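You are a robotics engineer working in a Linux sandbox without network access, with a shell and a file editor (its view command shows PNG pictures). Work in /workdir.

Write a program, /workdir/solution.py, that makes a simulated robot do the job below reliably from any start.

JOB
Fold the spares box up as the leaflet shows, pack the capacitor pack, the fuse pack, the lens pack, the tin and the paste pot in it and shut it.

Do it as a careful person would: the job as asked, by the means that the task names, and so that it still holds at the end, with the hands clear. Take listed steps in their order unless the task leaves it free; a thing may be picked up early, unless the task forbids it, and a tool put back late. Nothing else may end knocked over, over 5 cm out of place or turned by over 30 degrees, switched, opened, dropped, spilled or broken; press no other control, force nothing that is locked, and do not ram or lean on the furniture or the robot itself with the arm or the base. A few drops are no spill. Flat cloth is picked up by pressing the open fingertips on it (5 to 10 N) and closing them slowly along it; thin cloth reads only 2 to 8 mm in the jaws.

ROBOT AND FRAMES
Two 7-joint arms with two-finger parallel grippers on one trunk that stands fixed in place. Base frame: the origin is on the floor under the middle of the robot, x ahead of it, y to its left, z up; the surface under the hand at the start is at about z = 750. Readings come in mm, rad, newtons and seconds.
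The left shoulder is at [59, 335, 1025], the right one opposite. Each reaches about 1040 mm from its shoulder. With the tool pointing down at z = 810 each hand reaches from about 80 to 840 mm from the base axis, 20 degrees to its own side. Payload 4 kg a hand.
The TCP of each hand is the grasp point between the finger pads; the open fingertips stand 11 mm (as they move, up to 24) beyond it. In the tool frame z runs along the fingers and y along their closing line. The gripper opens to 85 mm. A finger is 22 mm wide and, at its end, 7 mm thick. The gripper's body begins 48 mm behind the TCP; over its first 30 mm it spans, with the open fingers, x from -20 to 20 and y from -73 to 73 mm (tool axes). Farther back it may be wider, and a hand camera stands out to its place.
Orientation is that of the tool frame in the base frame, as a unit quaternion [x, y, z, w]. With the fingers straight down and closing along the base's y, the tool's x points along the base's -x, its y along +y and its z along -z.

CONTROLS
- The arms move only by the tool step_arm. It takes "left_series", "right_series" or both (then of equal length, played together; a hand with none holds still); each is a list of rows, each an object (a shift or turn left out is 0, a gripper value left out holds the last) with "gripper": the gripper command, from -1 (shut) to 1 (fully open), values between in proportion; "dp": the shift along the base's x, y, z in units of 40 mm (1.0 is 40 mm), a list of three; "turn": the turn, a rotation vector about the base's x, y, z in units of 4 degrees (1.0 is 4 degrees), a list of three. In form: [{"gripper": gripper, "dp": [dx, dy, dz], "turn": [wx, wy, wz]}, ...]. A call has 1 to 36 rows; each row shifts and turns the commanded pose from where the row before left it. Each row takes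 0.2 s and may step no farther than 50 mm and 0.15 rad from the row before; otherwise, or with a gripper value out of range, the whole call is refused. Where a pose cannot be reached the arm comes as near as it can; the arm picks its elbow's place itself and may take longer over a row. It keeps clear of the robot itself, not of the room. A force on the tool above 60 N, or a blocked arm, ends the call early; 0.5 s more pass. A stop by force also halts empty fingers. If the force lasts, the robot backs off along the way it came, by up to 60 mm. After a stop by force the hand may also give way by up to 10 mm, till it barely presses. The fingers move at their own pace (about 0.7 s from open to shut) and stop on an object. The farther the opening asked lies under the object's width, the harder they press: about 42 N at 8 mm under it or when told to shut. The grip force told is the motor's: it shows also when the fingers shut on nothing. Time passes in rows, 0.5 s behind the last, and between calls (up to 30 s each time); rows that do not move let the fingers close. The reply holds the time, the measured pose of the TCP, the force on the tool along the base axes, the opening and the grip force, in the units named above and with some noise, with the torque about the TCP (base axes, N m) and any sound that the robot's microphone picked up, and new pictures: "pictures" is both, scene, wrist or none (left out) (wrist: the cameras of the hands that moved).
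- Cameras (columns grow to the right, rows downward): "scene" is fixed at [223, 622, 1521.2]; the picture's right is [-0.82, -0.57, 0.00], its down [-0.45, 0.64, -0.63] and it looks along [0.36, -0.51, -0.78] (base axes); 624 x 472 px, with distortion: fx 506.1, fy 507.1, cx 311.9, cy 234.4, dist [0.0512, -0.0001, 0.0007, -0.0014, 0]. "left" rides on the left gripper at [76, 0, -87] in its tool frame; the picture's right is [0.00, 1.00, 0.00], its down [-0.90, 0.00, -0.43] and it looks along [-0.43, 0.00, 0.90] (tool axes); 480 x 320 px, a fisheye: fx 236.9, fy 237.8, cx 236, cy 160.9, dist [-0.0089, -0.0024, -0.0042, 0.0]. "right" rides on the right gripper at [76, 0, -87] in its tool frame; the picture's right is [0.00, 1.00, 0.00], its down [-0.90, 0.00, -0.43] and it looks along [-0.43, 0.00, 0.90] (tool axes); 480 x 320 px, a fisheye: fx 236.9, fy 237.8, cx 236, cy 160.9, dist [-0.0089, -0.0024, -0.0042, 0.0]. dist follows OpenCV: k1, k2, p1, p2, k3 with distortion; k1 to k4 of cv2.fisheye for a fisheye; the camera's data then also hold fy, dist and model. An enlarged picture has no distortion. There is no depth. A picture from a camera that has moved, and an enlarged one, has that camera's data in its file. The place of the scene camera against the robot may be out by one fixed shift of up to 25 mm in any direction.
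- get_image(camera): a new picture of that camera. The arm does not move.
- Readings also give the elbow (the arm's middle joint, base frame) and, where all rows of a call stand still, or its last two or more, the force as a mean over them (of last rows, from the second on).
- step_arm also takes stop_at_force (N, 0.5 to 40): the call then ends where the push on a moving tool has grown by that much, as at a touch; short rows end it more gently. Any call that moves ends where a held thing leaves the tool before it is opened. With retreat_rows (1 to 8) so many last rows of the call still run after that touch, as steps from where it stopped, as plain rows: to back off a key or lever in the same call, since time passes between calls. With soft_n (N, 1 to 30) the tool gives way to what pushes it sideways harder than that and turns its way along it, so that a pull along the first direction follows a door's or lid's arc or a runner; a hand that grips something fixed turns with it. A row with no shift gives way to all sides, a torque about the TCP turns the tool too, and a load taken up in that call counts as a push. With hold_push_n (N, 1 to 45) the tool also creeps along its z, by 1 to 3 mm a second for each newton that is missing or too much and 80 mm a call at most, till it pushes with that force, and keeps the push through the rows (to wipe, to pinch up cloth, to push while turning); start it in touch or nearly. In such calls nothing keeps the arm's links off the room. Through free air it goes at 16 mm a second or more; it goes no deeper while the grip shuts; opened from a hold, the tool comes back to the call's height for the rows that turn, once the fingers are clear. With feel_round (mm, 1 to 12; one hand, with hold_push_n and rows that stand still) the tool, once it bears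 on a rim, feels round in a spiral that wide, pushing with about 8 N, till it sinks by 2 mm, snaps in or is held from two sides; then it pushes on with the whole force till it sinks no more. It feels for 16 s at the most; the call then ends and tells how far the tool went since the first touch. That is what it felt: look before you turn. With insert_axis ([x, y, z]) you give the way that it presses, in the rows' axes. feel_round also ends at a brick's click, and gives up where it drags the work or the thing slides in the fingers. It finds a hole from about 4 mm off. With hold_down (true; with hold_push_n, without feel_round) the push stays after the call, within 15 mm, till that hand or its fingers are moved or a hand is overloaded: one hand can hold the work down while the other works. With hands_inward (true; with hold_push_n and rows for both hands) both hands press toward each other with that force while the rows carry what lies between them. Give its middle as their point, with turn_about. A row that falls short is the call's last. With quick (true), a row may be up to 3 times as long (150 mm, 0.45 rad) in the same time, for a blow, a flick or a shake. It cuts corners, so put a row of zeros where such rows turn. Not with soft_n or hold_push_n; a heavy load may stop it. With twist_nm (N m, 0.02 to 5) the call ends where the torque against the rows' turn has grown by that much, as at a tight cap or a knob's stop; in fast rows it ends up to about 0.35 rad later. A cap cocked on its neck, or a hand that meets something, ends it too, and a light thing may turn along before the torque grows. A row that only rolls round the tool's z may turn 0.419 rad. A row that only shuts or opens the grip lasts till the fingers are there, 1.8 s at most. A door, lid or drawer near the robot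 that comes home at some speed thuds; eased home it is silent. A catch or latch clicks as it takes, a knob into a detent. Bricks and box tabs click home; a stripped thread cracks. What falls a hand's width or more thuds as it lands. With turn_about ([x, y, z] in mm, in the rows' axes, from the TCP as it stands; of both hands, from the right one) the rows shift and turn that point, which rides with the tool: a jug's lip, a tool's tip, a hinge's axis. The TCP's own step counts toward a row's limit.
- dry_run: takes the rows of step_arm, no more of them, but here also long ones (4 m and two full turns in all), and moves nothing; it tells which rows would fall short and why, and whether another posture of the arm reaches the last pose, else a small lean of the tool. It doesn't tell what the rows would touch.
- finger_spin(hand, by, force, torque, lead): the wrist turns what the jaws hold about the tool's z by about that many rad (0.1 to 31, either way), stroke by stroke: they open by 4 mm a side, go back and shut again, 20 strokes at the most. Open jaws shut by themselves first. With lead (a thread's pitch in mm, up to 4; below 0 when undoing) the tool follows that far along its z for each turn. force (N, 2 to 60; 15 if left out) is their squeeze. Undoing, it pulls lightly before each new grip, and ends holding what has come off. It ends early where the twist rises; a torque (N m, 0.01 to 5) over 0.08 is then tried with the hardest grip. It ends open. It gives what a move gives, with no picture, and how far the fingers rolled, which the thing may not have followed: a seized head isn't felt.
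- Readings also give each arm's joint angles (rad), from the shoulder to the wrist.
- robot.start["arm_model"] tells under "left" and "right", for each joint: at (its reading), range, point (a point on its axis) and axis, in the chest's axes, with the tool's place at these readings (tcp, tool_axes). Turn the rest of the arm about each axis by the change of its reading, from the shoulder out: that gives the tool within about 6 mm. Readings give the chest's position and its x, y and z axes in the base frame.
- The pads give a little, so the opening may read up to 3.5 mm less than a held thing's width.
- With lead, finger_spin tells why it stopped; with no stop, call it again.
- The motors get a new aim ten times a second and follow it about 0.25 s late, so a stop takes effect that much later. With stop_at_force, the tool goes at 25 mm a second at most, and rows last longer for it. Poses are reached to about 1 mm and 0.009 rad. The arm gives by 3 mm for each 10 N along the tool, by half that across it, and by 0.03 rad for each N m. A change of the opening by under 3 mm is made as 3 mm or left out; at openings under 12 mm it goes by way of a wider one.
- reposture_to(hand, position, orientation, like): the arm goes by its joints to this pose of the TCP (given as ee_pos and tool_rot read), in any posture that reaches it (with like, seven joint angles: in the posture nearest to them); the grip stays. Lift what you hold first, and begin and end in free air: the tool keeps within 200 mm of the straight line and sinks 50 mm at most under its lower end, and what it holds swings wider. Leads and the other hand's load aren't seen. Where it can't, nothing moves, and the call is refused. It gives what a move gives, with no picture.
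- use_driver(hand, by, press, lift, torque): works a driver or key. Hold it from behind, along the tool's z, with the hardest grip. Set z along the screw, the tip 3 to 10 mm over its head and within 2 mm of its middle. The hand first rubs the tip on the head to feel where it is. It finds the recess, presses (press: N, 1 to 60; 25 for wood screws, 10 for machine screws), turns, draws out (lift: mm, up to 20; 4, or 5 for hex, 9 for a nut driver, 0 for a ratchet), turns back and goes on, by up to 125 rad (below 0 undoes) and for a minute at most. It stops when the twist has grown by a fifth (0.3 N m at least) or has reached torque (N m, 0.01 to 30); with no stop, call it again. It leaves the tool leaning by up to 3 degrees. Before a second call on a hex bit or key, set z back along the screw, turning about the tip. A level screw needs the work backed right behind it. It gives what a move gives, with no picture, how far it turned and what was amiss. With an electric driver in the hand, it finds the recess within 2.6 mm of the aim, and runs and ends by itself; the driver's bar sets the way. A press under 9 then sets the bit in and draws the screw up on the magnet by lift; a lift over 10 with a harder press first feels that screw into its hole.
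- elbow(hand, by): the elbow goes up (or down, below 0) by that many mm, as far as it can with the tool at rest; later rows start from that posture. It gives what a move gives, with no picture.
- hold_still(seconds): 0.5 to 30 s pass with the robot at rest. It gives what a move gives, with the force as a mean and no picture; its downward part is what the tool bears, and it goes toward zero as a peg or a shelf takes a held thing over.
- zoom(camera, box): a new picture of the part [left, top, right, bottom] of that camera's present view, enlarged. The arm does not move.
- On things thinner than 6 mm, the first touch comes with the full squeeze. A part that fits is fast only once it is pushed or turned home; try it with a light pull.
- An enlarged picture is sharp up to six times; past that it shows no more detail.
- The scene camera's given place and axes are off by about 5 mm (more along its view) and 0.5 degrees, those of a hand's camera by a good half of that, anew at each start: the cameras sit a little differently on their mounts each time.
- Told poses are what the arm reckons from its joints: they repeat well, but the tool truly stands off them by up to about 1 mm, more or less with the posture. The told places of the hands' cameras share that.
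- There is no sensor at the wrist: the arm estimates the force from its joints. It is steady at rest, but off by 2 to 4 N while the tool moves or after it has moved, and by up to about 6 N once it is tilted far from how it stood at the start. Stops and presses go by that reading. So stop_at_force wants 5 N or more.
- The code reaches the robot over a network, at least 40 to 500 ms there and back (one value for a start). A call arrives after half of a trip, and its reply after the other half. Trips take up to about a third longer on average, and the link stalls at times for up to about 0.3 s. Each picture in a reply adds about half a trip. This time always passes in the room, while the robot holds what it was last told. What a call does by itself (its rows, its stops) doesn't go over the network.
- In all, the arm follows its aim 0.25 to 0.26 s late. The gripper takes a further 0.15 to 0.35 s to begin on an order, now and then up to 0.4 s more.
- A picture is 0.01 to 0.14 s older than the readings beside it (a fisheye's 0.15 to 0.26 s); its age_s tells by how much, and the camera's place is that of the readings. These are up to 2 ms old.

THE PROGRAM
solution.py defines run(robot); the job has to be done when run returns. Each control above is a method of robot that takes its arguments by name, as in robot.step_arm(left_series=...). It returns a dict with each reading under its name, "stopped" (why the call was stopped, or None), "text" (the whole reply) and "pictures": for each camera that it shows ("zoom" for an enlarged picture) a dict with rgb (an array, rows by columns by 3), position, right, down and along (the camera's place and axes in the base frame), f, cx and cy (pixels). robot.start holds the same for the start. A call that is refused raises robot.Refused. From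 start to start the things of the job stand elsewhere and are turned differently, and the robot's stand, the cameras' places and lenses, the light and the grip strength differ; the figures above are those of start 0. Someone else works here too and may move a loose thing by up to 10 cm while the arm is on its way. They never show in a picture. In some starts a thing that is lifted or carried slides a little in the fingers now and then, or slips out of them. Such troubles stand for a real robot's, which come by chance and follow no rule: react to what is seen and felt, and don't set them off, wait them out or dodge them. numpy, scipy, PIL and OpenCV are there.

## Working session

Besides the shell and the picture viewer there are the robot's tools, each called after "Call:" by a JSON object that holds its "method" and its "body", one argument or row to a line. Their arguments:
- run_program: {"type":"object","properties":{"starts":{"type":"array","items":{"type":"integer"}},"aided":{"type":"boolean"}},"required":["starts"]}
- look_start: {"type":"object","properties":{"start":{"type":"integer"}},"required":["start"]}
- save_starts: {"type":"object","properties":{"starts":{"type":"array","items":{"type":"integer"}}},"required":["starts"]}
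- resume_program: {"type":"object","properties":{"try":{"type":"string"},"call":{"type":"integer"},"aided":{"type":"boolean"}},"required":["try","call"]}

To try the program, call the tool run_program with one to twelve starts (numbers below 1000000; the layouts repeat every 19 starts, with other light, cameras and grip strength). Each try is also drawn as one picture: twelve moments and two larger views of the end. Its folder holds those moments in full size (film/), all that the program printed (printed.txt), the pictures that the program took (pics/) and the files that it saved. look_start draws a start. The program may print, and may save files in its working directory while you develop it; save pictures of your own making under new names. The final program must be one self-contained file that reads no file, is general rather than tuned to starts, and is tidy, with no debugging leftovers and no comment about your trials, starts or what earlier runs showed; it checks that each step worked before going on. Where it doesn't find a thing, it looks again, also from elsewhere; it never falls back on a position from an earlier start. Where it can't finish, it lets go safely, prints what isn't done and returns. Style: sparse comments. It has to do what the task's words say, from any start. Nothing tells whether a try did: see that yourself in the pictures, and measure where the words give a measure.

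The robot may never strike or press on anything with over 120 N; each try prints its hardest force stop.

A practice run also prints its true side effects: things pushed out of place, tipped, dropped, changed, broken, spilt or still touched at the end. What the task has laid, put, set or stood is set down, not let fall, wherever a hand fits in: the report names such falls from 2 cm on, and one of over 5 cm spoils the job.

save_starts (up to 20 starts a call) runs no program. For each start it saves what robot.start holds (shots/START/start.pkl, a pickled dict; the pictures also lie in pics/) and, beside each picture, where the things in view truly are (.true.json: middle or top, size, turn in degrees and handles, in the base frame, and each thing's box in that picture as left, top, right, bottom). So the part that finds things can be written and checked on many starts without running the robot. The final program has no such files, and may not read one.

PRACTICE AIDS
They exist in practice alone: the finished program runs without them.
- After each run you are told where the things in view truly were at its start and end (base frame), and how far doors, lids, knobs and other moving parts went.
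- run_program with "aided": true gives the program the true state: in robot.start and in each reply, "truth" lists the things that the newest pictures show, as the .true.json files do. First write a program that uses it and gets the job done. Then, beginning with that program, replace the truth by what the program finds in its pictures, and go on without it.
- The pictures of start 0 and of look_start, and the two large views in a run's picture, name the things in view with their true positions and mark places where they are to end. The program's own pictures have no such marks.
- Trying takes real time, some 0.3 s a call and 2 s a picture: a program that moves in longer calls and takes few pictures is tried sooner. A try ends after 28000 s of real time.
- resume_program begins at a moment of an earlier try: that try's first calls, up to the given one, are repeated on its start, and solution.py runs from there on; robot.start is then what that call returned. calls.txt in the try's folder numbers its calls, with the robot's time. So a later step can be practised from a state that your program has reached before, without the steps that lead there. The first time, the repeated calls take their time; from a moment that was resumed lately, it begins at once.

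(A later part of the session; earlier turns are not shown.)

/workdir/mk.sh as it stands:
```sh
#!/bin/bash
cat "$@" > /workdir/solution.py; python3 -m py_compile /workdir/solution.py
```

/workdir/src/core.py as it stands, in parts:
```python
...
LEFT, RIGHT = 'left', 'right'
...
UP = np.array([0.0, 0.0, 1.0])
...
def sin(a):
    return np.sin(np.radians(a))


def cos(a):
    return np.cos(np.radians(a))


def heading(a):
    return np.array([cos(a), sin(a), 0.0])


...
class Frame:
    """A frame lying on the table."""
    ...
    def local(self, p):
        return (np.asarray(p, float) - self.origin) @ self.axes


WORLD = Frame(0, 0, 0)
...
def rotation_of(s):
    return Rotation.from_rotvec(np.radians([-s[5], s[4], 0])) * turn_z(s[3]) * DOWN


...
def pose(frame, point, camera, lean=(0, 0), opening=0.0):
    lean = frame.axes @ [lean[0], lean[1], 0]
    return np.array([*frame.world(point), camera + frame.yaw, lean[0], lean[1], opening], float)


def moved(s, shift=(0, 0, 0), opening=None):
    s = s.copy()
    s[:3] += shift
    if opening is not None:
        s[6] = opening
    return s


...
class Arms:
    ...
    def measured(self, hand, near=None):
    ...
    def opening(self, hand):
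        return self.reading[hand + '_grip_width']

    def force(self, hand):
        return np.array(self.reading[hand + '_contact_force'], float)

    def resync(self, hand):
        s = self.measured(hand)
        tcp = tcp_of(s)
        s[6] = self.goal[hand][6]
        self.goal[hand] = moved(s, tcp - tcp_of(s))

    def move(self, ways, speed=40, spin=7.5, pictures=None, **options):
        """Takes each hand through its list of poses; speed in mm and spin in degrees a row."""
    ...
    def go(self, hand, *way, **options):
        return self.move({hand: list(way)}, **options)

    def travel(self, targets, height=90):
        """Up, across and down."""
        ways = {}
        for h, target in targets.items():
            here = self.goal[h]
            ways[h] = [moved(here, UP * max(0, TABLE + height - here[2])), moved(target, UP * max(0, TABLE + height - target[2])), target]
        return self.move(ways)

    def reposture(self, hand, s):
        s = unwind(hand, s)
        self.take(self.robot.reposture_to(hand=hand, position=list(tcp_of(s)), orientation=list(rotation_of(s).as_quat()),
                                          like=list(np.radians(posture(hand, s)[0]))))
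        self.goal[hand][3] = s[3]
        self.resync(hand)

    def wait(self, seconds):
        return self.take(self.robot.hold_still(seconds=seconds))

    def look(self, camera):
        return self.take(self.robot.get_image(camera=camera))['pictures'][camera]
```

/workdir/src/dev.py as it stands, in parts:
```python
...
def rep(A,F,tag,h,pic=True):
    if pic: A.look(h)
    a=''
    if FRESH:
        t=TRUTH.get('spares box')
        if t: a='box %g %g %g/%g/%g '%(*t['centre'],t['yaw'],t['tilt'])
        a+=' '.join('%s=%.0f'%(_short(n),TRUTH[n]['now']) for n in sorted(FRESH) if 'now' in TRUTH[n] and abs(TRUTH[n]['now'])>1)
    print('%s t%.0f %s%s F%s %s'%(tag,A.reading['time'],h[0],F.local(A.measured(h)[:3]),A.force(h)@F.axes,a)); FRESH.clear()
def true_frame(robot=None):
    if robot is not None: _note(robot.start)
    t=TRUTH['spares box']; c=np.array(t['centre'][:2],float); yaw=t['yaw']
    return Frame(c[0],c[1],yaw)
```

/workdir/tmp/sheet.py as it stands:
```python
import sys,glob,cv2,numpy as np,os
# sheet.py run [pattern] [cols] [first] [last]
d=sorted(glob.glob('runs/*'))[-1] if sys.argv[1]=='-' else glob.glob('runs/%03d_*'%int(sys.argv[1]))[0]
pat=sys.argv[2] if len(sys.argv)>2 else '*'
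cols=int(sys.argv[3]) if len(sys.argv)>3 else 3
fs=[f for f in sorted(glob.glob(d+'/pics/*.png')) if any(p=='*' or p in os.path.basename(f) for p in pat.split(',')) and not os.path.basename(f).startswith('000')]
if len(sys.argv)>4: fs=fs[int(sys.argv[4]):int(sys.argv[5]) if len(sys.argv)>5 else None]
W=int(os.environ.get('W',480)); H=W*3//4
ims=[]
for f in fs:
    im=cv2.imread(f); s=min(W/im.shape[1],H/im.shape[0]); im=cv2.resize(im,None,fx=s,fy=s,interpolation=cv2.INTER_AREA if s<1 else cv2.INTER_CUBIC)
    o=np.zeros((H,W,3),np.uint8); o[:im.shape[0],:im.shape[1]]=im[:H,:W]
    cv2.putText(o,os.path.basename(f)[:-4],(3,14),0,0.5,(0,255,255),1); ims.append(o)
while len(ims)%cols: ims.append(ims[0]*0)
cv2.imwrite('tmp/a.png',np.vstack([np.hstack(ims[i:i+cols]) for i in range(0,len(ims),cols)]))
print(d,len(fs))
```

Call:
{"method": "run_program", "body": {
  "starts": [9,28,47],
  "aided": true
}}

```text
start 9: the program ran to its end; ended at 45 s after 16 calls; force stops 0; side effects: spares is still touched; spares inner is still touched; picture: runs/020_start9/film.png
truly, at the start (base frame, mm): spares box middle [425.0, 140.0, 752.0], turned -33.0 degrees; capacitor pack middle [446.0, -188.0, 767.0], turned -65.0 degrees; spares box inside top [426.0, 142.0, 753.0], turned -33.0 degrees; fuse pack middle [281.0, -240.0, 764.0], turned -58.0 degrees; lens pack middle [386.0, -255.0, 765.0], turned -67.0 degrees; tin middle [354.0, -196.0, 764.0], turned -56.0 degrees; paste pot middle [314.0, -301.0, 766.0], turned -56.0 degrees; spares box front wall middle [373.0, 62.0, 752.0], turned to -0.0 degrees (shut 90.0, open 0.0); spares box wall top middle [358.0, 40.0, 752.0], turned to -0.0 degrees (shut 90.0, open 0.0); spares box inner wall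 middle [344.0, 19.0, 752.0], turned to 0.0 degrees (shut 90.0, open 0.0); spares box right front ear middle [475.0, -9.0, 752.0], turned to -0.0 degrees (shut 90.0, open 0.0); spares box left front ear middle [268.0, 128.0, 752.0], turned to 0.0 degrees (shut 90.0, open 0.0); spares box right side middle [528.0, 72.0, 752.0], turned to -0.0 degrees (shut 90.0, open 0.0); spares box left side middle [321.0, 209.0, 752.0], turned to 0.0 degrees (shut 90.0, open 0.0); spares box back wall middle [477.0, 219.0, 752.0], turned to -0.0 degrees (shut 90.0, open 0.0); black parts tray middle [371.0, -227.0, 755.0], turned -62.0 degrees
truly, at the end (base frame, mm): spares box middle [425.0, 141.0, 752.0], turned -33.0 degrees; capacitor pack middle [446.0, -188.0, 767.0], turned -65.0 degrees; spares box inside top [426.0, 142.0, 753.0], turned -33.0 degrees; fuse pack middle [281.0, -240.0, 764.0], turned -58.0 degrees; lens pack middle [386.0, -255.0, 765.0], turned -67.0 degrees; tin middle [354.0, -196.0, 764.0], turned -56.0 degrees; paste pot middle [314.0, -301.0, 766.0], turned -56.0 degrees; spares box inner wall middle [386.0, 82.0, 814.0], turned to 54.4 degrees (shut 90.0, open 0.0); spares box wall top middle [377.0, 68.0, 797.0], turned to 17.1 degrees (shut 90.0, open 0.0); spares box front wall middle [381.0, 74.0, 773.0], turned to 69.8 degrees (shut 90.0, open 0.0); spares box back wall middle [477.0, 219.0, 752.0], turned to 0.1 degrees (shut 90.0, open 0.0); spares box left side middle [321.0, 209.0, 752.0], turned to 0.1 degrees (shut 90.0, open 0.0); spares box left back ear middle [373.0, 287.0, 752.0], turned to 0.2 degrees (shut 90.0, open 0.0); spares box left front ear middle [268.0, 128.0, 752.0], turned to 0.0 degrees (shut 90.0, open 0.0); spares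 box right side middle [529.0, 72.0, 752.0], turned to 0.1 degrees (shut 90.0, open 0.0); spares box right front ear middle [475.0, -8.0, 752.0], turned to -0.0 degrees (shut 90.0, open 0.0)
truly, parts that move: spares box front wall turns from 90 (shut) to 0 (open) degrees: -0 at the start, -0.1 to 69.8 on the way, 69.8 at the end; spares box wall top turns from 90 (shut) to 0 (open) degrees: -0 at the start, -0 to 17.7 on the way, 17.1 at the end; spares box inner wall turns from 90 (shut) to 0 (open) degrees: 0 at the start, 0 to 54.4 on the way, 54.4 at the end; spares box right front ear turns from 90 (shut) to 0 (open) degrees: -0 at the start, -0 to -0 on the way, -0 at the end; spares box left front ear turns from 90 (shut) to 0 (open) degrees: 0 at the start, 0 to 0 on the way, 0 at the end; spares box right side turns from 90 (shut) to 0 (open) degrees: -0 at the start, -0 to 0.1 on the way, 0.1 at the end; spares box left side turns from 90 (shut) to 0 (open) degrees: 0 at the start, 0 to 0.1 on the way, 0.1 at the end; spares box back wall turns from 90 (shut) to 0 (open) degrees: -0 at the start, -0 to 0.1 on the way, 0.1 at the end
variant 0
free [-1.6  0.1  1. ] -0.4361582579691685
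touch t27 r[  -0.2 -176.9    0.1] F[-1.  -3.3  4. ] box 425 140 752/-33/0 
kick t32 r[   0.  -168.9   27. ] F[ -0.6 -22.7  10.3] box 425 141 752/-33/0 Iwall=21 Wtop=15
rest t34 r[  -0.7 -184.1    1. ] F[-1.5 -1.8  0.1] box 425 141 752/-33/0 Iwall=6
t30 t37 r[   0.2 -161.8   32.8] F[-1.4 -9.8  4.5] box 425 141 752/-33/0 Iwall=33 Wtop=16
t50 t39 r[   0.3 -138.3   57.1] F[-1.5 -4.4  1.5] box 425 141 752/-33/0 Fwall=16 Iwall=49 Wtop=17
t70 t42 r[   0.4 -109.4   74.3] F[-0.5 -1.8  1.6] box 425 141 752/-33/0 Fwall=39 Iwall=51 Wtop=18
t95 t44 r[  0.5 -67.5  76.9] F[ 0.3 -1.6  3.2] box 425 141 752/-33/0 Fwall=70 Iwall=54 Wtop=17

start 28: the program ran to its end; ended at 44 s after 15 calls; force stops 1, the hardest at 60 N; side effects: spares is still touched; picture: runs/020_start28/film.png
truly, at the start (base frame, mm): spares box middle [425.0, 140.0, 752.0], turned -33.0 degrees; capacitor pack middle [446.0, -188.0, 767.0], turned -65.0 degrees; spares box inside top [426.0, 142.0, 753.0], turned -33.0 degrees; fuse pack middle [281.0, -240.0, 764.0], turned -58.0 degrees; lens pack middle [385.0, -255.0, 765.0], turned -67.0 degrees; tin middle [354.0, -196.0, 764.0], turned -56.0 degrees; paste pot middle [313.0, -301.0, 766.0], turned -56.0 degrees; spares box right side middle [528.0, 72.0, 752.0], turned to -0.0 degrees (shut 90.0, open 0.0); spares box right back ear middle [580.0, 150.0, 752.0], turned to 0.0 degrees (shut 90.0, open 0.0); spares box right front ear middle [475.0, -9.0, 752.0], turned to -0.0 degrees (shut 90.0, open 0.0); spares box back wall middle [477.0, 219.0, 752.0], turned to -0.0 degrees (shut 90.0, open 0.0); spares box right lid wing middle [622.0, 233.0, 752.0], turned to 0.0 degrees (shut 90.0, open 0.0); spares box front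 wall middle [373.0, 62.0, 752.0], turned to -0.0 degrees (shut 90.0, open 0.0); black parts tray middle [371.0, -228.0, 755.0], turned -62.0 degrees; spares box wall top middle [358.0, 40.0, 752.0], turned to -0.0 degrees (shut 90.0, open 0.0); spares box lid middle [526.0, 293.0, 752.0], turned to -0.0 degrees (shut 90.0, open 0.0)
truly, at the end (base frame, mm): spares box middle [430.0, 148.0, 752.0], turned -33.0 degrees; capacitor pack middle [446.0, -188.0, 767.0], turned -65.0 degrees; spares box inside top [431.0, 150.0, 753.0], turned -33.0 degrees; fuse pack middle [281.0, -240.0, 764.0], turned -58.0 degrees; lens pack middle [385.0, -255.0, 765.0], turned -67.0 degrees; tin middle [354.0, -196.0, 764.0], turned -56.0 degrees; paste pot middle [313.0, -301.0, 766.0], turned -56.0 degrees; spares box back wall middle [482.0, 228.0, 752.0], turned to 0.5 degrees (shut 90.0, open 0.0); spares box left side middle [326.0, 216.0, 752.0], turned to 0.9 degrees (shut 90.0, open 0.0); spares box front wall middle [379.0, 69.0, 752.0], turned to 0.0 degrees (shut 90.0, open 0.0); spares box wall top middle [365.0, 48.0, 752.0], turned to 0.0 degrees (shut 90.0, open 0.0); spares box inner wall middle [351.0, 26.0, 753.0], turned to 2.9 degrees (shut 90.0, open 0.0); spares box left back ear middle [378.0, 295.0, 752.0], turned to 0.3 degrees (shut 90.0, open 0.0); spares box left front ear middle [274.0, 135.0, 752.0], turned to 0.3 degrees (shut 90.0, open 0.0); spares box right side middle [535.0, 81.0, 752.0], turned to 0.3 degrees (shut 90.0, open 0.0); spares box right front ear middle [482.0, 0.0, 752.0], turned to 0.1 degrees (shut 90.0, open 0.0)
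truly, parts that move: spares box right side turns from 90 (shut) to 0 (open) degrees: -0 at the start, -0 to 0.3 on the way, 0.3 at the end; spares box right back ear turns from 90 (shut) to 0 (open) degrees: 0 at the start, 0 to 0 on the way, 0 at the end; spares box right front ear turns from 90 (shut) to 0 (open) degrees: -0 at the start, -0 to 0.1 on the way, 0.1 at the end; spares box back wall turns from 90 (shut) to 0 (open) degrees: -0 at the start, -0 to 0.5 on the way, 0.5 at the end; spares box right lid wing turns from 90 (shut) to 0 (open) degrees: 0 at the start, 0 to 0 on the way, 0 at the end; spares box front wall turns from 90 (shut) to 0 (open) degrees: -0 at the start, -0 to 0.1 on the way, 0 at the end; spares box wall top turns from 90 (shut) to 0 (open) degrees: -0 at the start, -0.7 to 15.9 on the way, 0 at the end; spares box lid turns from 90 (shut) to 0 (open) degrees: -0 at the start, -0 to -0 on the way, -0 at the end
variant 1
free [-1.3  1.9  0.6] -0.6355283307698301
touch t28 r[  -0.3 -177.5   -0.3] F[ 0.  -2.6  0.5] box 425 140 752/-33/0 
s t32 r[   0.8 -168.8   26.9] F[ -0.5 -15.1   4.5] box 425 141 752/-33/0 Iwall=20 Wtop=16
rest t34 r[   0.5 -176.3    0.1] F[ 1.  -5.8  2.1] box 425 141 752/-33/0 Iwall=1
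  note t35: ['stopped in row 5 (left hand): the force on the tool passed its limit at 60 N (the readings are from after the stop); the commanded pose is now the measured one']
t30 t35 r[  -0.  -174.8   -0.1] F[-1.6  0.3  1.3] box 430 149 752/-33/0 Iwall=3
t50 t39 r[   0.8 -134.2   58.3] F[-2.3 -0.4 -2.2] box 430 149 752/-33/0 Iwall=3
t70 t41 r[   1.4 -105.3   73.8] F[-3.7  0.1 -2. ] box 430 148 752/-33/0 Iwall=3
t95 t44 r[  1.1 -66.3  76. ] F[-2.8 -0.3 -0.9] box 430 148 752/-33/0 Iwall=3

start 47: the program ran to its end; ended at 44 s after 16 calls; force stops 0; side effects: spares is still touched; picture: runs/020_start47/film.png
truly, at the start (base frame, mm): spares box middle [425.0, 140.0, 752.0], turned -33.0 degrees; capacitor pack middle [446.0, -188.0, 767.0], turned -65.0 degrees; spares box inside top [426.0, 142.0, 753.0], turned -33.0 degrees; fuse pack middle [281.0, -240.0, 764.0], turned -58.0 degrees; lens pack middle [386.0, -255.0, 765.0], turned -67.0 degrees; tin middle [354.0, -196.0, 764.0], turned -56.0 degrees; paste pot middle [314.0, -301.0, 766.0], turned -56.0 degrees; black parts tray middle [371.0, -227.0, 755.0], turned -62.0 degrees; spares box right side middle [528.0, 72.0, 752.0], turned to -0.0 degrees (shut 90.0, open 0.0); spares box front wall middle [373.0, 62.0, 752.0], turned to -0.0 degrees (shut 90.0, open 0.0); spares box right front ear middle [475.0, -9.0, 752.0], turned to -0.0 degrees (shut 90.0, open 0.0); spares box wall top middle [358.0, 40.0, 752.0], turned to -0.0 degrees (shut 90.0, open 0.0); spares box inner wall middle [344.0, 19.0, 752.0], turned to 0.0 degrees (shut 90.0, open 0.0); spares box back wall middle [477.0, 219.0, 752.0], turned to -0.0 degrees (shut 90.0, open 0.0); spares box right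 back ear middle [580.0, 150.0, 752.0], turned to 0.0 degrees (shut 90.0, open 0.0); spares box left side middle [321.0, 209.0, 752.0], turned to 0.0 degrees (shut 90.0, open 0.0)
truly, at the end (base frame, mm): spares box middle [424.0, 140.0, 752.0], turned -34.0 degrees; capacitor pack middle [446.0, -188.0, 767.0], turned -65.0 degrees; spares box inside top [425.0, 142.0, 753.0], turned -34.0 degrees; fuse pack middle [281.0, -240.0, 764.0], turned -58.0 degrees; lens pack middle [386.0, -255.0, 765.0], turned -67.0 degrees; tin middle [354.0, -196.0, 764.0], turned -56.0 degrees; paste pot middle [314.0, -301.0, 766.0], turned -56.0 degrees; spares box right side middle [527.0, 72.0, 755.0], turned to 9.2 degrees (shut 90.0, open 0.0); spares box back wall middle [476.0, 219.0, 752.0], turned to 0.2 degrees (shut 90.0, open 0.0); spares box right front ear middle [474.0, -9.0, 755.0], turned to 0.0 degrees (shut 90.0, open 0.0); spares box left side middle [321.0, 209.0, 752.0], turned to 0.1 degrees (shut 90.0, open 0.0); spares box left back ear middle [373.0, 287.0, 752.0], turned to 0.2 degrees (shut 90.0, open 0.0); spares box right back ear middle [579.0, 150.0, 755.0], turned to 0.6 degrees (shut 90.0, open 0.0); spares box front wall middle [372.0, 62.0, 752.0], turned to 0.0 degrees (shut 90.0, open 0.0); spares box wall top middle [358.0, 40.0, 752.0], turned to -0.0 degrees (shut 90.0, open 0.0); spares box left front ear middle [267.0, 129.0, 752.0], turned to -0.0 degrees (shut 90.0, open 0.0)
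truly, parts that move: spares box right side turns from 90 (shut) to 0 (open) degrees: -0 at the start, -0.1 to 47.2 on the way, 9.2 at the end; spares box front wall turns from 90 (shut) to 0 (open) degrees: -0 at the start, -0 to -0 on the way, 0 at the end; spares box right front ear turns from 90 (shut) to 0 (open) degrees: -0 at the start, -0 to -0 on the way, 0 at the end; spares box wall top turns from 90 (shut) to 0 (open) degrees: -0 at the start, -0 to -0 on the way, -0 at the end; spares box inner wall turns from 90 (shut) to 0 (open) degrees: 0 at the start, 0 to 0 on the way, 0 at the end; spares box back wall turns from 90 (shut) to 0 (open) degrees: -0 at the start, -0 to 0.2 on the way, 0.2 at the end; spares box right back ear turns from 90 (shut) to 0 (open) degrees: 0 at the start, 0 to 0.6 on the way, 0.6 at the end; spares box left side turns from 90 (shut) to 0 (open) degrees: 0 at the start, 0 to 0.1 on the way, 0.1 at the end
variant 2
free [ 1.  -0.3  0.2] -0.7363520850167333
touch t29 r[156.6 -18.2  -0.2] F[ 3.7 -0.7  0.7] box 425 140 752/-33/0 
s t34 r[142.4 -19.   33.2] F[14.9 -0.3  6.7] box 424 140 752/-34/0 Rside=47
rest t36 r[151.  -19.3   2.4] F[ 0.2 -5.4 12.4] box 424 140 752/-34/0 
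t30 t38 r[133.  -19.1   9.1] F[ 0.8 -1.2 -1.8] box 424 140 752/-34/0 Rside=8
t50 t40 r[122.7 -19.3  21.2] F[ 1.3 -1.2 -0.7] box 424 140 752/-34/0 Rside=9
t70 t42 r[110.  -19.5  21.4] F[-0.6 -1.2 -0.1] box 424 140 752/-34/0 Rside=9
t95 t44 r[ 90.6 -18.9  21.3] F[ 0.1  0.3 -0.5] box 424 140 752/-34/0 Rside=9
```

```bash
cd /workdir
cat > src/fold.py <<'E'


GIVE = 0.6  # mm that a fingertip yields sideways for each newton


class Holder:
    """A shut hand that presses the card on the table, leaning out of the other hand's way."""

    def __init__(self, arms, hand):
        self.arms, self.hand = arms, hand

    @staticmethod
    def at(frame, spot, away, z=3.0, lean=25):
        s = pose(frame, (*spot, z), away, lean * heading(away))
        return moved(s, -rotation_of(s).apply([11, 0, 0]))

    def land(self, target, newtons):
        self.bias = self.arms.force(self.hand)
        self.arms.go(self.hand, moved(target, 3 * UP), moved(target, -2 * UP), moved(target, -0.3 * newtons * UP), speed=6)
        self.press(newtons)

    def press(self, newtons):
        for _ in range(3):
            excess = self.arms.force(self.hand) - self.bias - newtons * UP
            if np.abs(excess).max() < 4:
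                break
            self.arms.go(self.hand, moved(self.arms.goal[self.hand], excess * [0.5, 0.5, 0.42]), speed=5)


class Flap:
    """A flat panel, worked with the narrow side of the shut fingers; u runs outward from its crease."""

    def __init__(self, frame, crease, out, length, camera):
        self.frame, self.crease, self.out, self.length, self.camera = frame, np.array([*crease, 0.0]), heading(out), length, camera

    def at(self, u, z):
        return pose(self.frame, self.crease + self.out * (u + 11) + z * UP, self.camera)

    def finger(self, s):
        q = self.frame.local(s[:3]) - self.crease
        return q @ self.out - 11, q[2]

    def pushing(self, angle, newtons):
        """Where the fingers are sent to hold the panel at that angle."""
        radius = self.length if angle <= 90 else self.length - 12
        u = radius * cos(angle) + 1.5 * sin(angle)
        z = 1.5 + radius * sin(angle) - 1.5 * cos(angle)
        if angle <= 90:
            z = np.clip(z - 9, 0.5, self.length - 12)
        return self.at(u - GIVE * newtons * (1 if angle < 90 else sin(angle)), z + 0.3 * newtons * min(0, cos(angle)))


def break_crease(arms, hand, flap, depth, radius=None, top=38):
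    """Presses on the flat panel's edge and draws it up by friction. The edge stays a little raised."""
    L = flap.length
    radius = radius or L
    free = arms.force(hand)
    arms.go(hand, flap.at(L + 6, 4), flap.at(L + 6, -2.5), speed=5)
    floor = max(flap.finger(arms.measured(hand))[1], -1.5) - 0.5
    arms.go(hand, flap.at(L + 4, floor), flap.at(L - 6, floor), speed=3.5)
    edge = flap.finger(arms.measured(hand))[0]
    print('  floor %.1f edge %.1f push %.1f' % (floor, edge - L, (arms.force(hand) - free) @ flap.frame.axes @ flap.out))
    way = [flap.at(edge - radius + (radius - depth) * cos(a) - 3 * sin(a), floor + (radius - 0.5 * depth) * sin(a)) for a in np.linspace(0, top, 11)]
    arms.go(hand, way[0], *way, speed=4)
    push = (arms.force(hand) - free) @ flap.frame.axes @ flap.out
    rep(arms, flap.frame, 'kick %.1f' % push, hand, DEBUG)
    z = flap.finger(way[-1])[1]
    arms.go(hand, flap.at(L + 4, z), flap.at(L + 7, z - 6), flap.at(L + 6, 2), speed=12)
    rep(arms, flap.frame, 'back', hand, DEBUG)
    return push > 7


def bend(arms, hand, flap, angle, newtons, seconds=0):
    way = [flap.pushing(a, newtons) for a in np.linspace(12, angle, int(angle / 9))]
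    arms.go(hand, *way, speed=9)
    rep(arms, flap.frame, 'over', hand, DEBUG)
    if seconds:
        arms.wait(seconds)
    back = [flap.pushing(a, 0) for a in np.linspace(angle, 0.45 * angle, 5)]
    arms.go(hand, *back, moved(back[-1], flap.frame.axes @ flap.out * 5 + 25 * UP), speed=20)
    rep(arms, flap.frame, 'rest', hand, DEBUG)


def ear_pose(frame, side, end, angle, camera, radius=36, gap=0.0, z=14):
    """The shut fingers against the outer face of an ear; side is its sign in x, end its sign in y."""
    along = np.array([-side * sin(angle), end * cos(angle), 0])
    normal = np.array([side * cos(angle), end * sin(angle), 0])
    reach = 11 * abs(normal @ heading(camera)) + 7 * abs(normal @ heading(camera + 90))
    hinge = np.array([side * 105, end * 68, z])
    return pose(frame, hinge + radius * along + (1.5 + reach + gap) * normal, camera)


def fold_ear(arms, hand, frame, side, end, camera, angle=155):
    arms.travel({hand: ear_pose(frame, side, end, 0, camera, gap=18)}, 65)
    arms.go(hand, *[ear_pose(frame, side, end, a, camera) for a in np.linspace(0, angle, 14)], speed=13)
    rep(arms, frame, 'ear over', hand, DEBUG)
    back = [ear_pose(frame, side, end, a, camera) for a in np.linspace(angle, 65, 5)]
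    arms.go(hand, *back, moved(back[-1], 50 * UP), speed=25)
    rep(arms, frame, 'ear rest', hand, DEBUG)


def roll_pose(frame, y, z, opening, camera):
    """The pad of the finger on the lid's side stands at y."""
    return pose(frame, (0, y - opening / 2, z), camera, opening=opening)


ROLL_UP = [(-174, 2, 0), (-166, 6, 0), (-158, 19, 0), (-146, 29, 0), (-133, 37, 0), (-118, 46, 0), (-98, 56, 20), (-78, 61, 50), (-58, 61, 50), (-45, 57, 50)]
ROLL_DOWN = [(-43, 48, 50), (-42, 36, 50), (-42, 32, 33), (-48, 22, 26), (-56, 16, 18), (-68, 14, 0)]
E
cat > exp/f3.py <<'E'
DEBUG=True
def run(robot):
    A=Arms(robot); F=true_frame(robot)
    A.reposture(RIGHT,pose(WORLD,(420,-200,250),0,opening=85))
    f=Flap(F,(-101.5,20),180,45,0)
    H=Holder(A,RIGHT); hp=H.at(F,(30,-25),-45)
    A.travel({LEFT:f.at(51,12),RIGHT:moved(hp,10*UP)})
    H.land(hp,35)
    break_crease(A,LEFT,f,12)
    bend(A,LEFT,f,135,6,5)
    f=Flap(F,(101.5,-20),0,45,180)
    H=Holder(A,LEFT); hp=H.at(F,(-30,25),110)
    A.travel({RIGHT:f.at(51,12),LEFT:moved(hp,10*UP)})
    H.land(hp,35)
    break_crease(A,RIGHT,f,12)
    bend(A,RIGHT,f,135,6,5)
    fold_ear(A,RIGHT,F,1,-1,90)
    fold_ear(A,RIGHT,F,-1,-1,90)
    f=Flap(F,(0,-71.5),-90,93.5,90)
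    A.travel({RIGHT:f.at(99.5,12)},65)
    H.press(35)
    break_crease(A,RIGHT,f,11,radius=43,top=55)
    A.go(RIGHT,roll_pose(F,-180,4,0,0))
    for part in (ROLL_UP[:4],ROLL_UP[4:6],ROLL_UP[6:8],ROLL_UP[8:],ROLL_DOWN[:2],ROLL_DOWN[2:4],ROLL_DOWN[4:5],ROLL_DOWN[5:]):
        A.go(RIGHT,*[roll_pose(F,*q,0) for q in part],speed=6); rep(A,F,'roll %s w%.1f'%(part[-1],A.opening(RIGHT)),RIGHT)
    A.go(RIGHT,moved(A.goal[RIGHT],opening=30)); rep(A,F,'open',RIGHT)
    A.look('scene'); rep(A,F,'end',LEFT)
E
./mk.sh src/core.py src/dev.py src/fold.py exp/f3.py
```

```text
(no output)
```

Call:
{"method": "run_program", "body": {
  "starts": [9],
  "aided": true
}}

```text
start 9: the program ran to its end; ended at 121 s after 69 calls; force stops 0; side effects: spares is still touched; spares roll is still touched; spares inner is still touched; picture: runs/021_start9/film.png
truly, at the start (base frame, mm): spares box middle [425.0, 140.0, 752.0], turned -33.0 degrees; capacitor pack middle [446.0, -188.0, 767.0], turned -65.0 degrees; spares box inside top [426.0, 142.0, 753.0], turned -33.0 degrees; fuse pack middle [281.0, -240.0, 764.0], turned -58.0 degrees; lens pack middle [386.0, -255.0, 765.0], turned -67.0 degrees; tin middle [354.0, -196.0, 764.0], turned -56.0 degrees; paste pot middle [314.0, -301.0, 766.0], turned -56.0 degrees; spares box front wall middle [373.0, 62.0, 752.0], turned to -0.0 degrees (shut 90.0, open 0.0); spares box wall top middle [358.0, 40.0, 752.0], turned to -0.0 degrees (shut 90.0, open 0.0); spares box inner wall middle [344.0, 19.0, 752.0], turned to 0.0 degrees (shut 90.0, open 0.0); spares box right front ear middle [475.0, -9.0, 752.0], turned to -0.0 degrees (shut 90.0, open 0.0); spares box left front ear middle [268.0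, 128.0, 752.0], turned to 0.0 degrees (shut 90.0, open 0.0); spares box right side middle [528.0, 72.0, 752.0], turned to -0.0 degrees (shut 90.0, open 0.0); spares box left side middle [321.0, 209.0, 752.0], turned to 0.0 degrees (shut 90.0, open 0.0); spares box back wall middle [477.0, 219.0, 752.0], turned to -0.0 degrees (shut 90.0, open 0.0); black parts tray middle [371.0, -227.0, 755.0], turned -62.0 degrees
truly, at the end (base frame, mm): spares box middle [426.0, 141.0, 752.0], turned -33.0 degrees; spares box inside top [427.0, 142.0, 753.0], turned -33.0 degrees; fuse pack middle [281.0, -240.0, 764.0], turned -58.0 degrees; lens pack middle [386.0, -255.0, 765.0], turned -67.0 degrees; tin middle [354.0, -196.0, 764.0], turned -56.0 degrees; paste pot middle [314.0, -301.0, 766.0], turned -56.0 degrees; spares box inner wall middle [384.0, 78.0, 807.0], turned to 85.1 degrees (shut 90.0, open 0.0); spares box front wall middle [380.0, 72.0, 772.0], turned to 61.6 degrees (shut 90.0, open 0.0); spares box wall top middle [374.0, 62.0, 795.0], turned to 9.6 degrees (shut 90.0, open 0.0); spares box right front ear middle [453.0, 34.0, 781.0], turned to 78.8 degrees (shut 90.0, open 0.0); spares box back wall middle [478.0, 219.0, 752.0], turned to 0.3 degrees (shut 90.0, open 0.0); spares box left side middle [335.0, 200.0, 773.0], turned to 73.2 degrees (shut 90.0, open 0.0); spares box left front ear middle [317.0, 124.0, 781.0], turned to 79.2 degrees (shut 90.0, open 0.0); spares box left back ear middle [387.0, 279.0, 773.0], turned to -1.3 degrees (shut 90.0, open 0.0); spares box right side middle [516.0, 81.0, 773.0], turned to 72.5 degrees (shut 90.0, open 0.0); spares box right back ear middle [568.0, 159.0, 773.0], turned to -0.1 degrees (shut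 90.0, open 0.0)
truly, parts that move: spares box front wall turns from 90 (shut) to 0 (open) degrees: -0 at the start, -0.1 to 71.7 on the way, 61.6 at the end; spares box wall top turns from 90 (shut) to 0 (open) degrees: -0 at the start, -0 to 12.6 on the way, 9.6 at the end; spares box inner wall turns from 90 (shut) to 0 (open) degrees: 0 at the start, 0 to 85.1 on the way, 85.1 at the end; spares box right front ear turns from 90 (shut) to 0 (open) degrees: -0 at the start, -0 to 157.3 on the way, 78.8 at the end; spares box left front ear turns from 90 (shut) to 0 (open) degrees: 0 at the start, -1.5 to 146 on the way, 79.2 at the end; spares box right side turns from 90 (shut) to 0 (open) degrees: -0 at the start, -0 to 132.4 on the way, 72.5 at the end; spares box left side turns from 90 (shut) to 0 (open) degrees: 0 at the start, 0 to 135 on the way, 73.2 at the end; spares box back wall turns from 90 (shut) to 0 (open) degrees: -0 at the start, -0 to 0.3 on the way, 0.3 at the end
Fear=-1 Lside=78 Rside=132
rest t67 r[142.3 -20.3  56.1] F[-1.1 -0.6  0.1] box 425 140 752/-34/0 LBear=-1 LFear=-1 Lside=78 Rside=77
ear over t75 r[ 79.1 -40.6  14.7] F[-1.6  0.3  1.2] box 425 140 752/-34/0 LBear=-1 LFear=-1 Lside=78 RFear=157 Rside=70
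ear rest t77 r[ 78.9 -96.3  64.7] F[-1.1  0.2  0.1] box 425 140 752/-34/0 LBear=-1 LFear=-1 Lside=78 RFear=81 Rside=70
ear over t83 r[-74.4 -45.8  12.3] F[  2.8 -14.4   1.8] box 425 140 752/-34/0 LBear=-1 LFear=146 Lside=76 RFear=81 Rside=70
ear rest t86 r[-77.7 -95.9  64.2] F[-2.3 -0.2  0.4] box 425 140 752/-34/0 LBear=-1 LFear=75 Lside=74 RFear=81 Rside=70
  floor -0.4 edge 1.0 push 10.4
kick 11.5 t94 r[   1.3 -158.    35.3] F[ -2.6 -12.2   7.6] box 425 141 752/-33/0 Iwall=52 LBear=-1 LFear=75 Lside=74 RFear=81 Rside=70 Wtop=13
back t96 r[   0.7 -182.1    2.5] F[-0.4 -0.4  1.1] box 425 141 752/-33/0 Iwall=23 LBear=-1 LFear=75 Lside=74 RFear=81 Rside=70
roll (-146, 29, 0) w0.0 t102 r[   1.3 -149.1   30.3] F[-1.7 -6.   2.5] box 425 141 752/-33/0 Fwall=2 Iwall=58 LBear=-1 LFear=75 Lside=74 RFear=81 Rside=70 Wtop=12
roll (-118, 46, 0) w0.0 t104 r[   1.5 -120.5   46.2] F[-0.7 -3.8  0.9] box 425 141 752/-33/0 Fwall=20 Iwall=77 LBear=-1 LFear=75 Lside=74 RFear=81 Rside=70 Wtop=12
roll (-78, 61, 50) w51.2 t106 r[   1.2 -103.4   62.5] F[ 0.8 -1.4  1.5] box 426 141 752/-33/0 Fwall=50 Iwall=80 LBear=-1 LFear=75 Lside=74 RFear=81 Rside=70 Wtop=11
roll (-45, 57, 50) w53.1 t108 r[  1.2 -70.2  59.6] F[-1.2 -1.3  2.4] box 426 141 752/-33/0 Fwall=72 Iwall=76 LBear=-1 LFear=83 Lside=73 RFear=87 Rside=70 Wtop=10
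roll (-42, 36, 50) w59.5 t110 r[  1.5 -68.2  47.4] F[-3.4 -7.4 17.5] box 426 141 752/-33/0 Fwall=64 Iwall=82 LBear=-1 LFear=80 Lside=73 RFear=81 Rside=71 Wtop=10
roll (-48, 22, 26) w68.5 t112 r[  1.5 -60.4  33.6] F[-0.6 -2.3  6.9] box 426 141 752/-33/0 Fwall=70 Iwall=81 LBear=-1 LFear=82 Lside=73 RFear=86 Rside=71 Wtop=10
roll (-56, 16, 18) w70.1 t114 r[  1.8 -63.8  28.2] F[-1.1 -2.2  5.8] box 426 141 752/-33/0 Fwall=66 Iwall=82 LBear=-1 LFear=81 Lside=73 RFear=81 Rside=72 Wtop=10
roll (-68, 14, 0) w70.1 t115 r[  1.5 -66.4  26.2] F[-0.4 -1.9  6.1] box 426 141 752/-33/0 Fwall=63 Iwall=84 LBear=-1 LFear=80 Lside=73 RFear=79 Rside=72 Wtop=10
open t121 r[  1.5 -66.8  25.1] F[-0.  -1.6  5.9] box 426 141 752/-33/0 Fwall=62 Iwall=85 LBear=-1 LFear=79 Lside=73 RFear=79 Rside=72 Wtop=10
end t121 l[-27.7  17.1   7.5] F[-1.3  3.  34.3] box 426 141 752/-33/0 Fwall=62 Iwall=85 LBear=-1 LFear=79 Lside=73 RFear=79 Rside=72 Wtop=10
```

```bash
cd /workdir; head -12 runs/021_start9/printed.txt | cut -c1-150; python3 tmp/sheet.py 21 '*' 3 12 24; tail -32 runs/021_start9/calls.txt | tr '\n' ';'
```

```text
  floor -0.5 edge 0.2 push 9.0
kick 20.3 t22 l[-151.9   20.2   22.5] F[-21.8   7.8   5.9] box 425 140 752/-33/0 Lside=29
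back t24 l[-163.9   19.9    2. ] F[-0.7  1.7  2.8] box 425 140 752/-33/0 Lside=9
over t28 l[-90.1  19.4  25.8] F[-5.6  0.4  3.9] box 425 140 752/-33/0 Lside=135
rest t36 l[-141.    19.9   56.6] F[ 0.   2.2 -1.7] box 425 140 752/-33/0 LBear=-1 LFear=-1 Lside=79
  floor -0.4 edge -1.2 push 5.4
kick 12.7 t54 r[147.9 -20.5  26.9] F[11.5  0.2  5.1] box 425 140 752/-34/0 LBear=-1 LFear=-1 Lside=79 Rside=36
back t56 r[164.6 -20.    2.2] F[-0.8  0.1  1. ] box 425 140 752/-34/0 LBear=-1 LFear=-1 Lside=79 Rside=13
over t59 r[ 89.8 -19.5  28. ] F[ 0.5 -0.5  3.5] box 425 140 752/-34/0 LBear=-1 LFear=-1 Lside=78 Rside=132
rest t67 r[142.3 -20.3  56.1] F[-1.1 -0.6  0.1] box 425 140 752/-34/0 LBear=-1 LFear=-1 Lside=78 Rside=77
ear over t75 r[ 79.1 -40.6  14.7] F[-1.6  0.3  1.2] box 425 140 752/-34/0 LBear=-1 LFear=-1 Lside=78 RFear=157 Rside=70
ear rest t77 r[ 78.9 -96.3  64.7] F[-1.1  0.2  0.1] box 425 140 752/-34/0 LBear=-1 LFear=-1 Lside=78 RFear=81 Rside=70
runs/021_start9 12
38 83.3 s step_arm;39 83.5 s get_image;40 85.7 s step_arm;41 85.8 s get_image;42 87.7 s step_arm;43 89.1 s step_arm;44 90.5 s step_arm;45 93.7 s step_arm;46 93.8 s get_image;47 95.7 s step_arm;48 95.8 s get_image;49 99.0 s step_arm;50 101.6 s step_arm;51 101.8 s get_image;52 103.6 s step_arm;53 103.7 s get_image;54 105.7 s step_arm;55 105.8 s get_image;56 107.9 s step_arm;57 108.0 s get_image;58 110.3 s step_arm;59 110.5 s get_image;60 112.5 s step_arm;61 112.6 s get_image;62 113.7 s step_arm;63 113.8 s get_image;64 114.6 s step_arm;65 114.8 s get_image;66 120.9 s step_arm;67 121.0 s get_image;68 121.2 s get_image;69 121.4 s get_image;
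```

View /workdir/tmp/a.png

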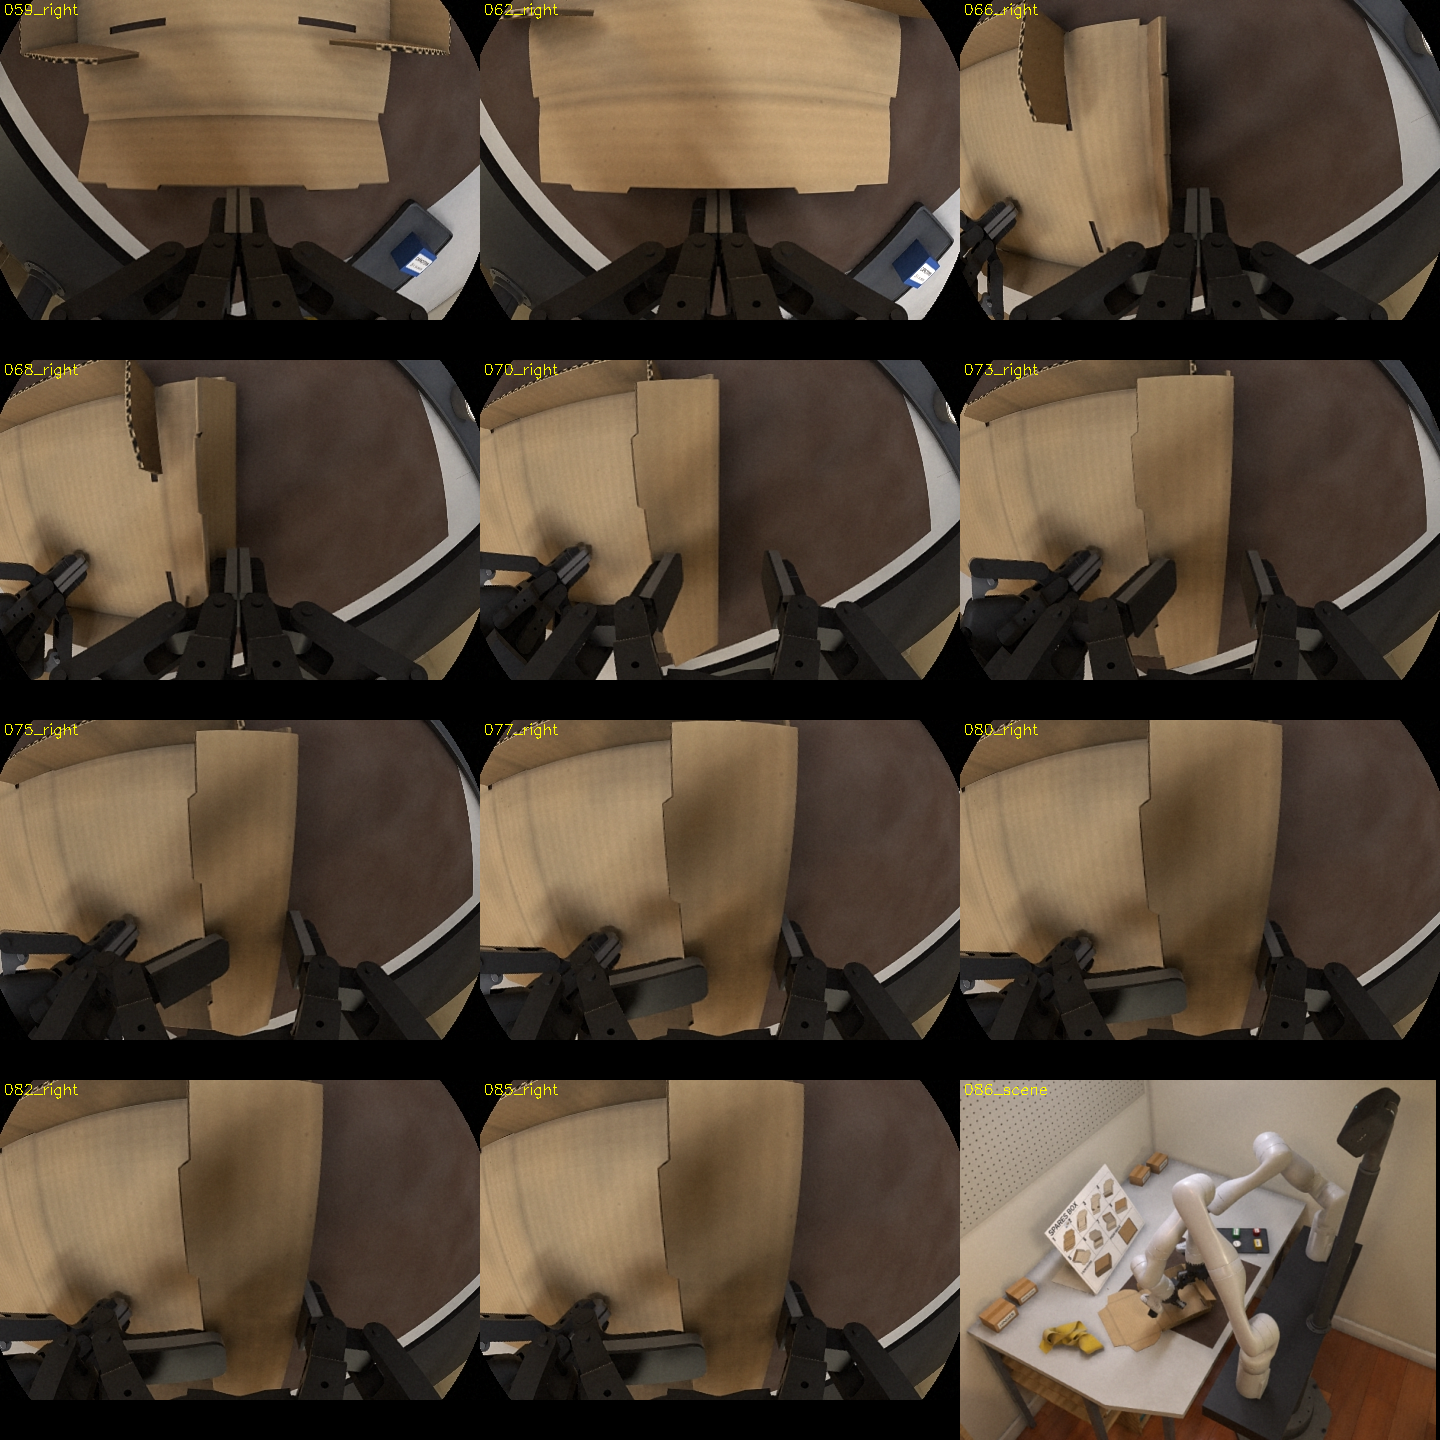

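```bash
cd /workdir
cat > exp/f4.py <<'E'
DEBUG=True
def run(robot):
    A=Arms(robot); F=Frame(425.5,140.7,-33.3)
    def W(y,z,lean=0,x=35): return pose(F,(x,y,z),0,(0,-lean))
    def Hh(y,z,x=-25): return pose(F,(x,y,z),0,(0,30))
    A.go(RIGHT,A.goal[RIGHT],W(-180,4,x=0))
    A.go(RIGHT,*[W(y,z,x=0) for y,z,_ in ROLL_UP[:6]],W(-98,56,10,15),W(-78,61,20,30),W(-60,60,30),speed=9); rep(A,F,'up',RIGHT)
    A.go(RIGHT,W(-50,54,30),W(-47,45,30),speed=6); rep(A,F,'top',RIGHT)
    A.go(LEFT,moved(A.goal[LEFT],25*UP)); A.resync(LEFT)
    A.go(LEFT,Hh(0,62),Hh(-43,58)); rep(A,F,'over',LEFT)
    A.go(LEFT,Hh(-43,41),speed=6); rep(A,F,'on',LEFT)
    A.go(RIGHT,W(-52,62,30),W(-95,62,35),W(-92,36,35,-25),speed=15); rep(A,F,'out',RIGHT)
    A.go(RIGHT,W(-75,34,35,-25),speed=6); rep(A,F,'back',RIGHT)
    for y,z,yw in ((-44,30,-74),(-50,22,-73),(-58,17,-71),(-66,15,-69)):
        A.move({LEFT:[Hh(y,z)],RIGHT:[W(yw,34,35,-25)]},speed=4); rep(A,F,'down',LEFT); rep(A,F,'    ',RIGHT)
    A.move({LEFT:[Hh(-30,20),Hh(-20,80)],RIGHT:[W(-100,34,35,-25),W(-110,80,35,-25)]},speed=8); rep(A,F,'free',LEFT); rep(A,F,'    ',RIGHT)
E
./mk.sh src/core.py src/dev.py src/fold.py exp/f4.py
```

```text
(no output)
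```

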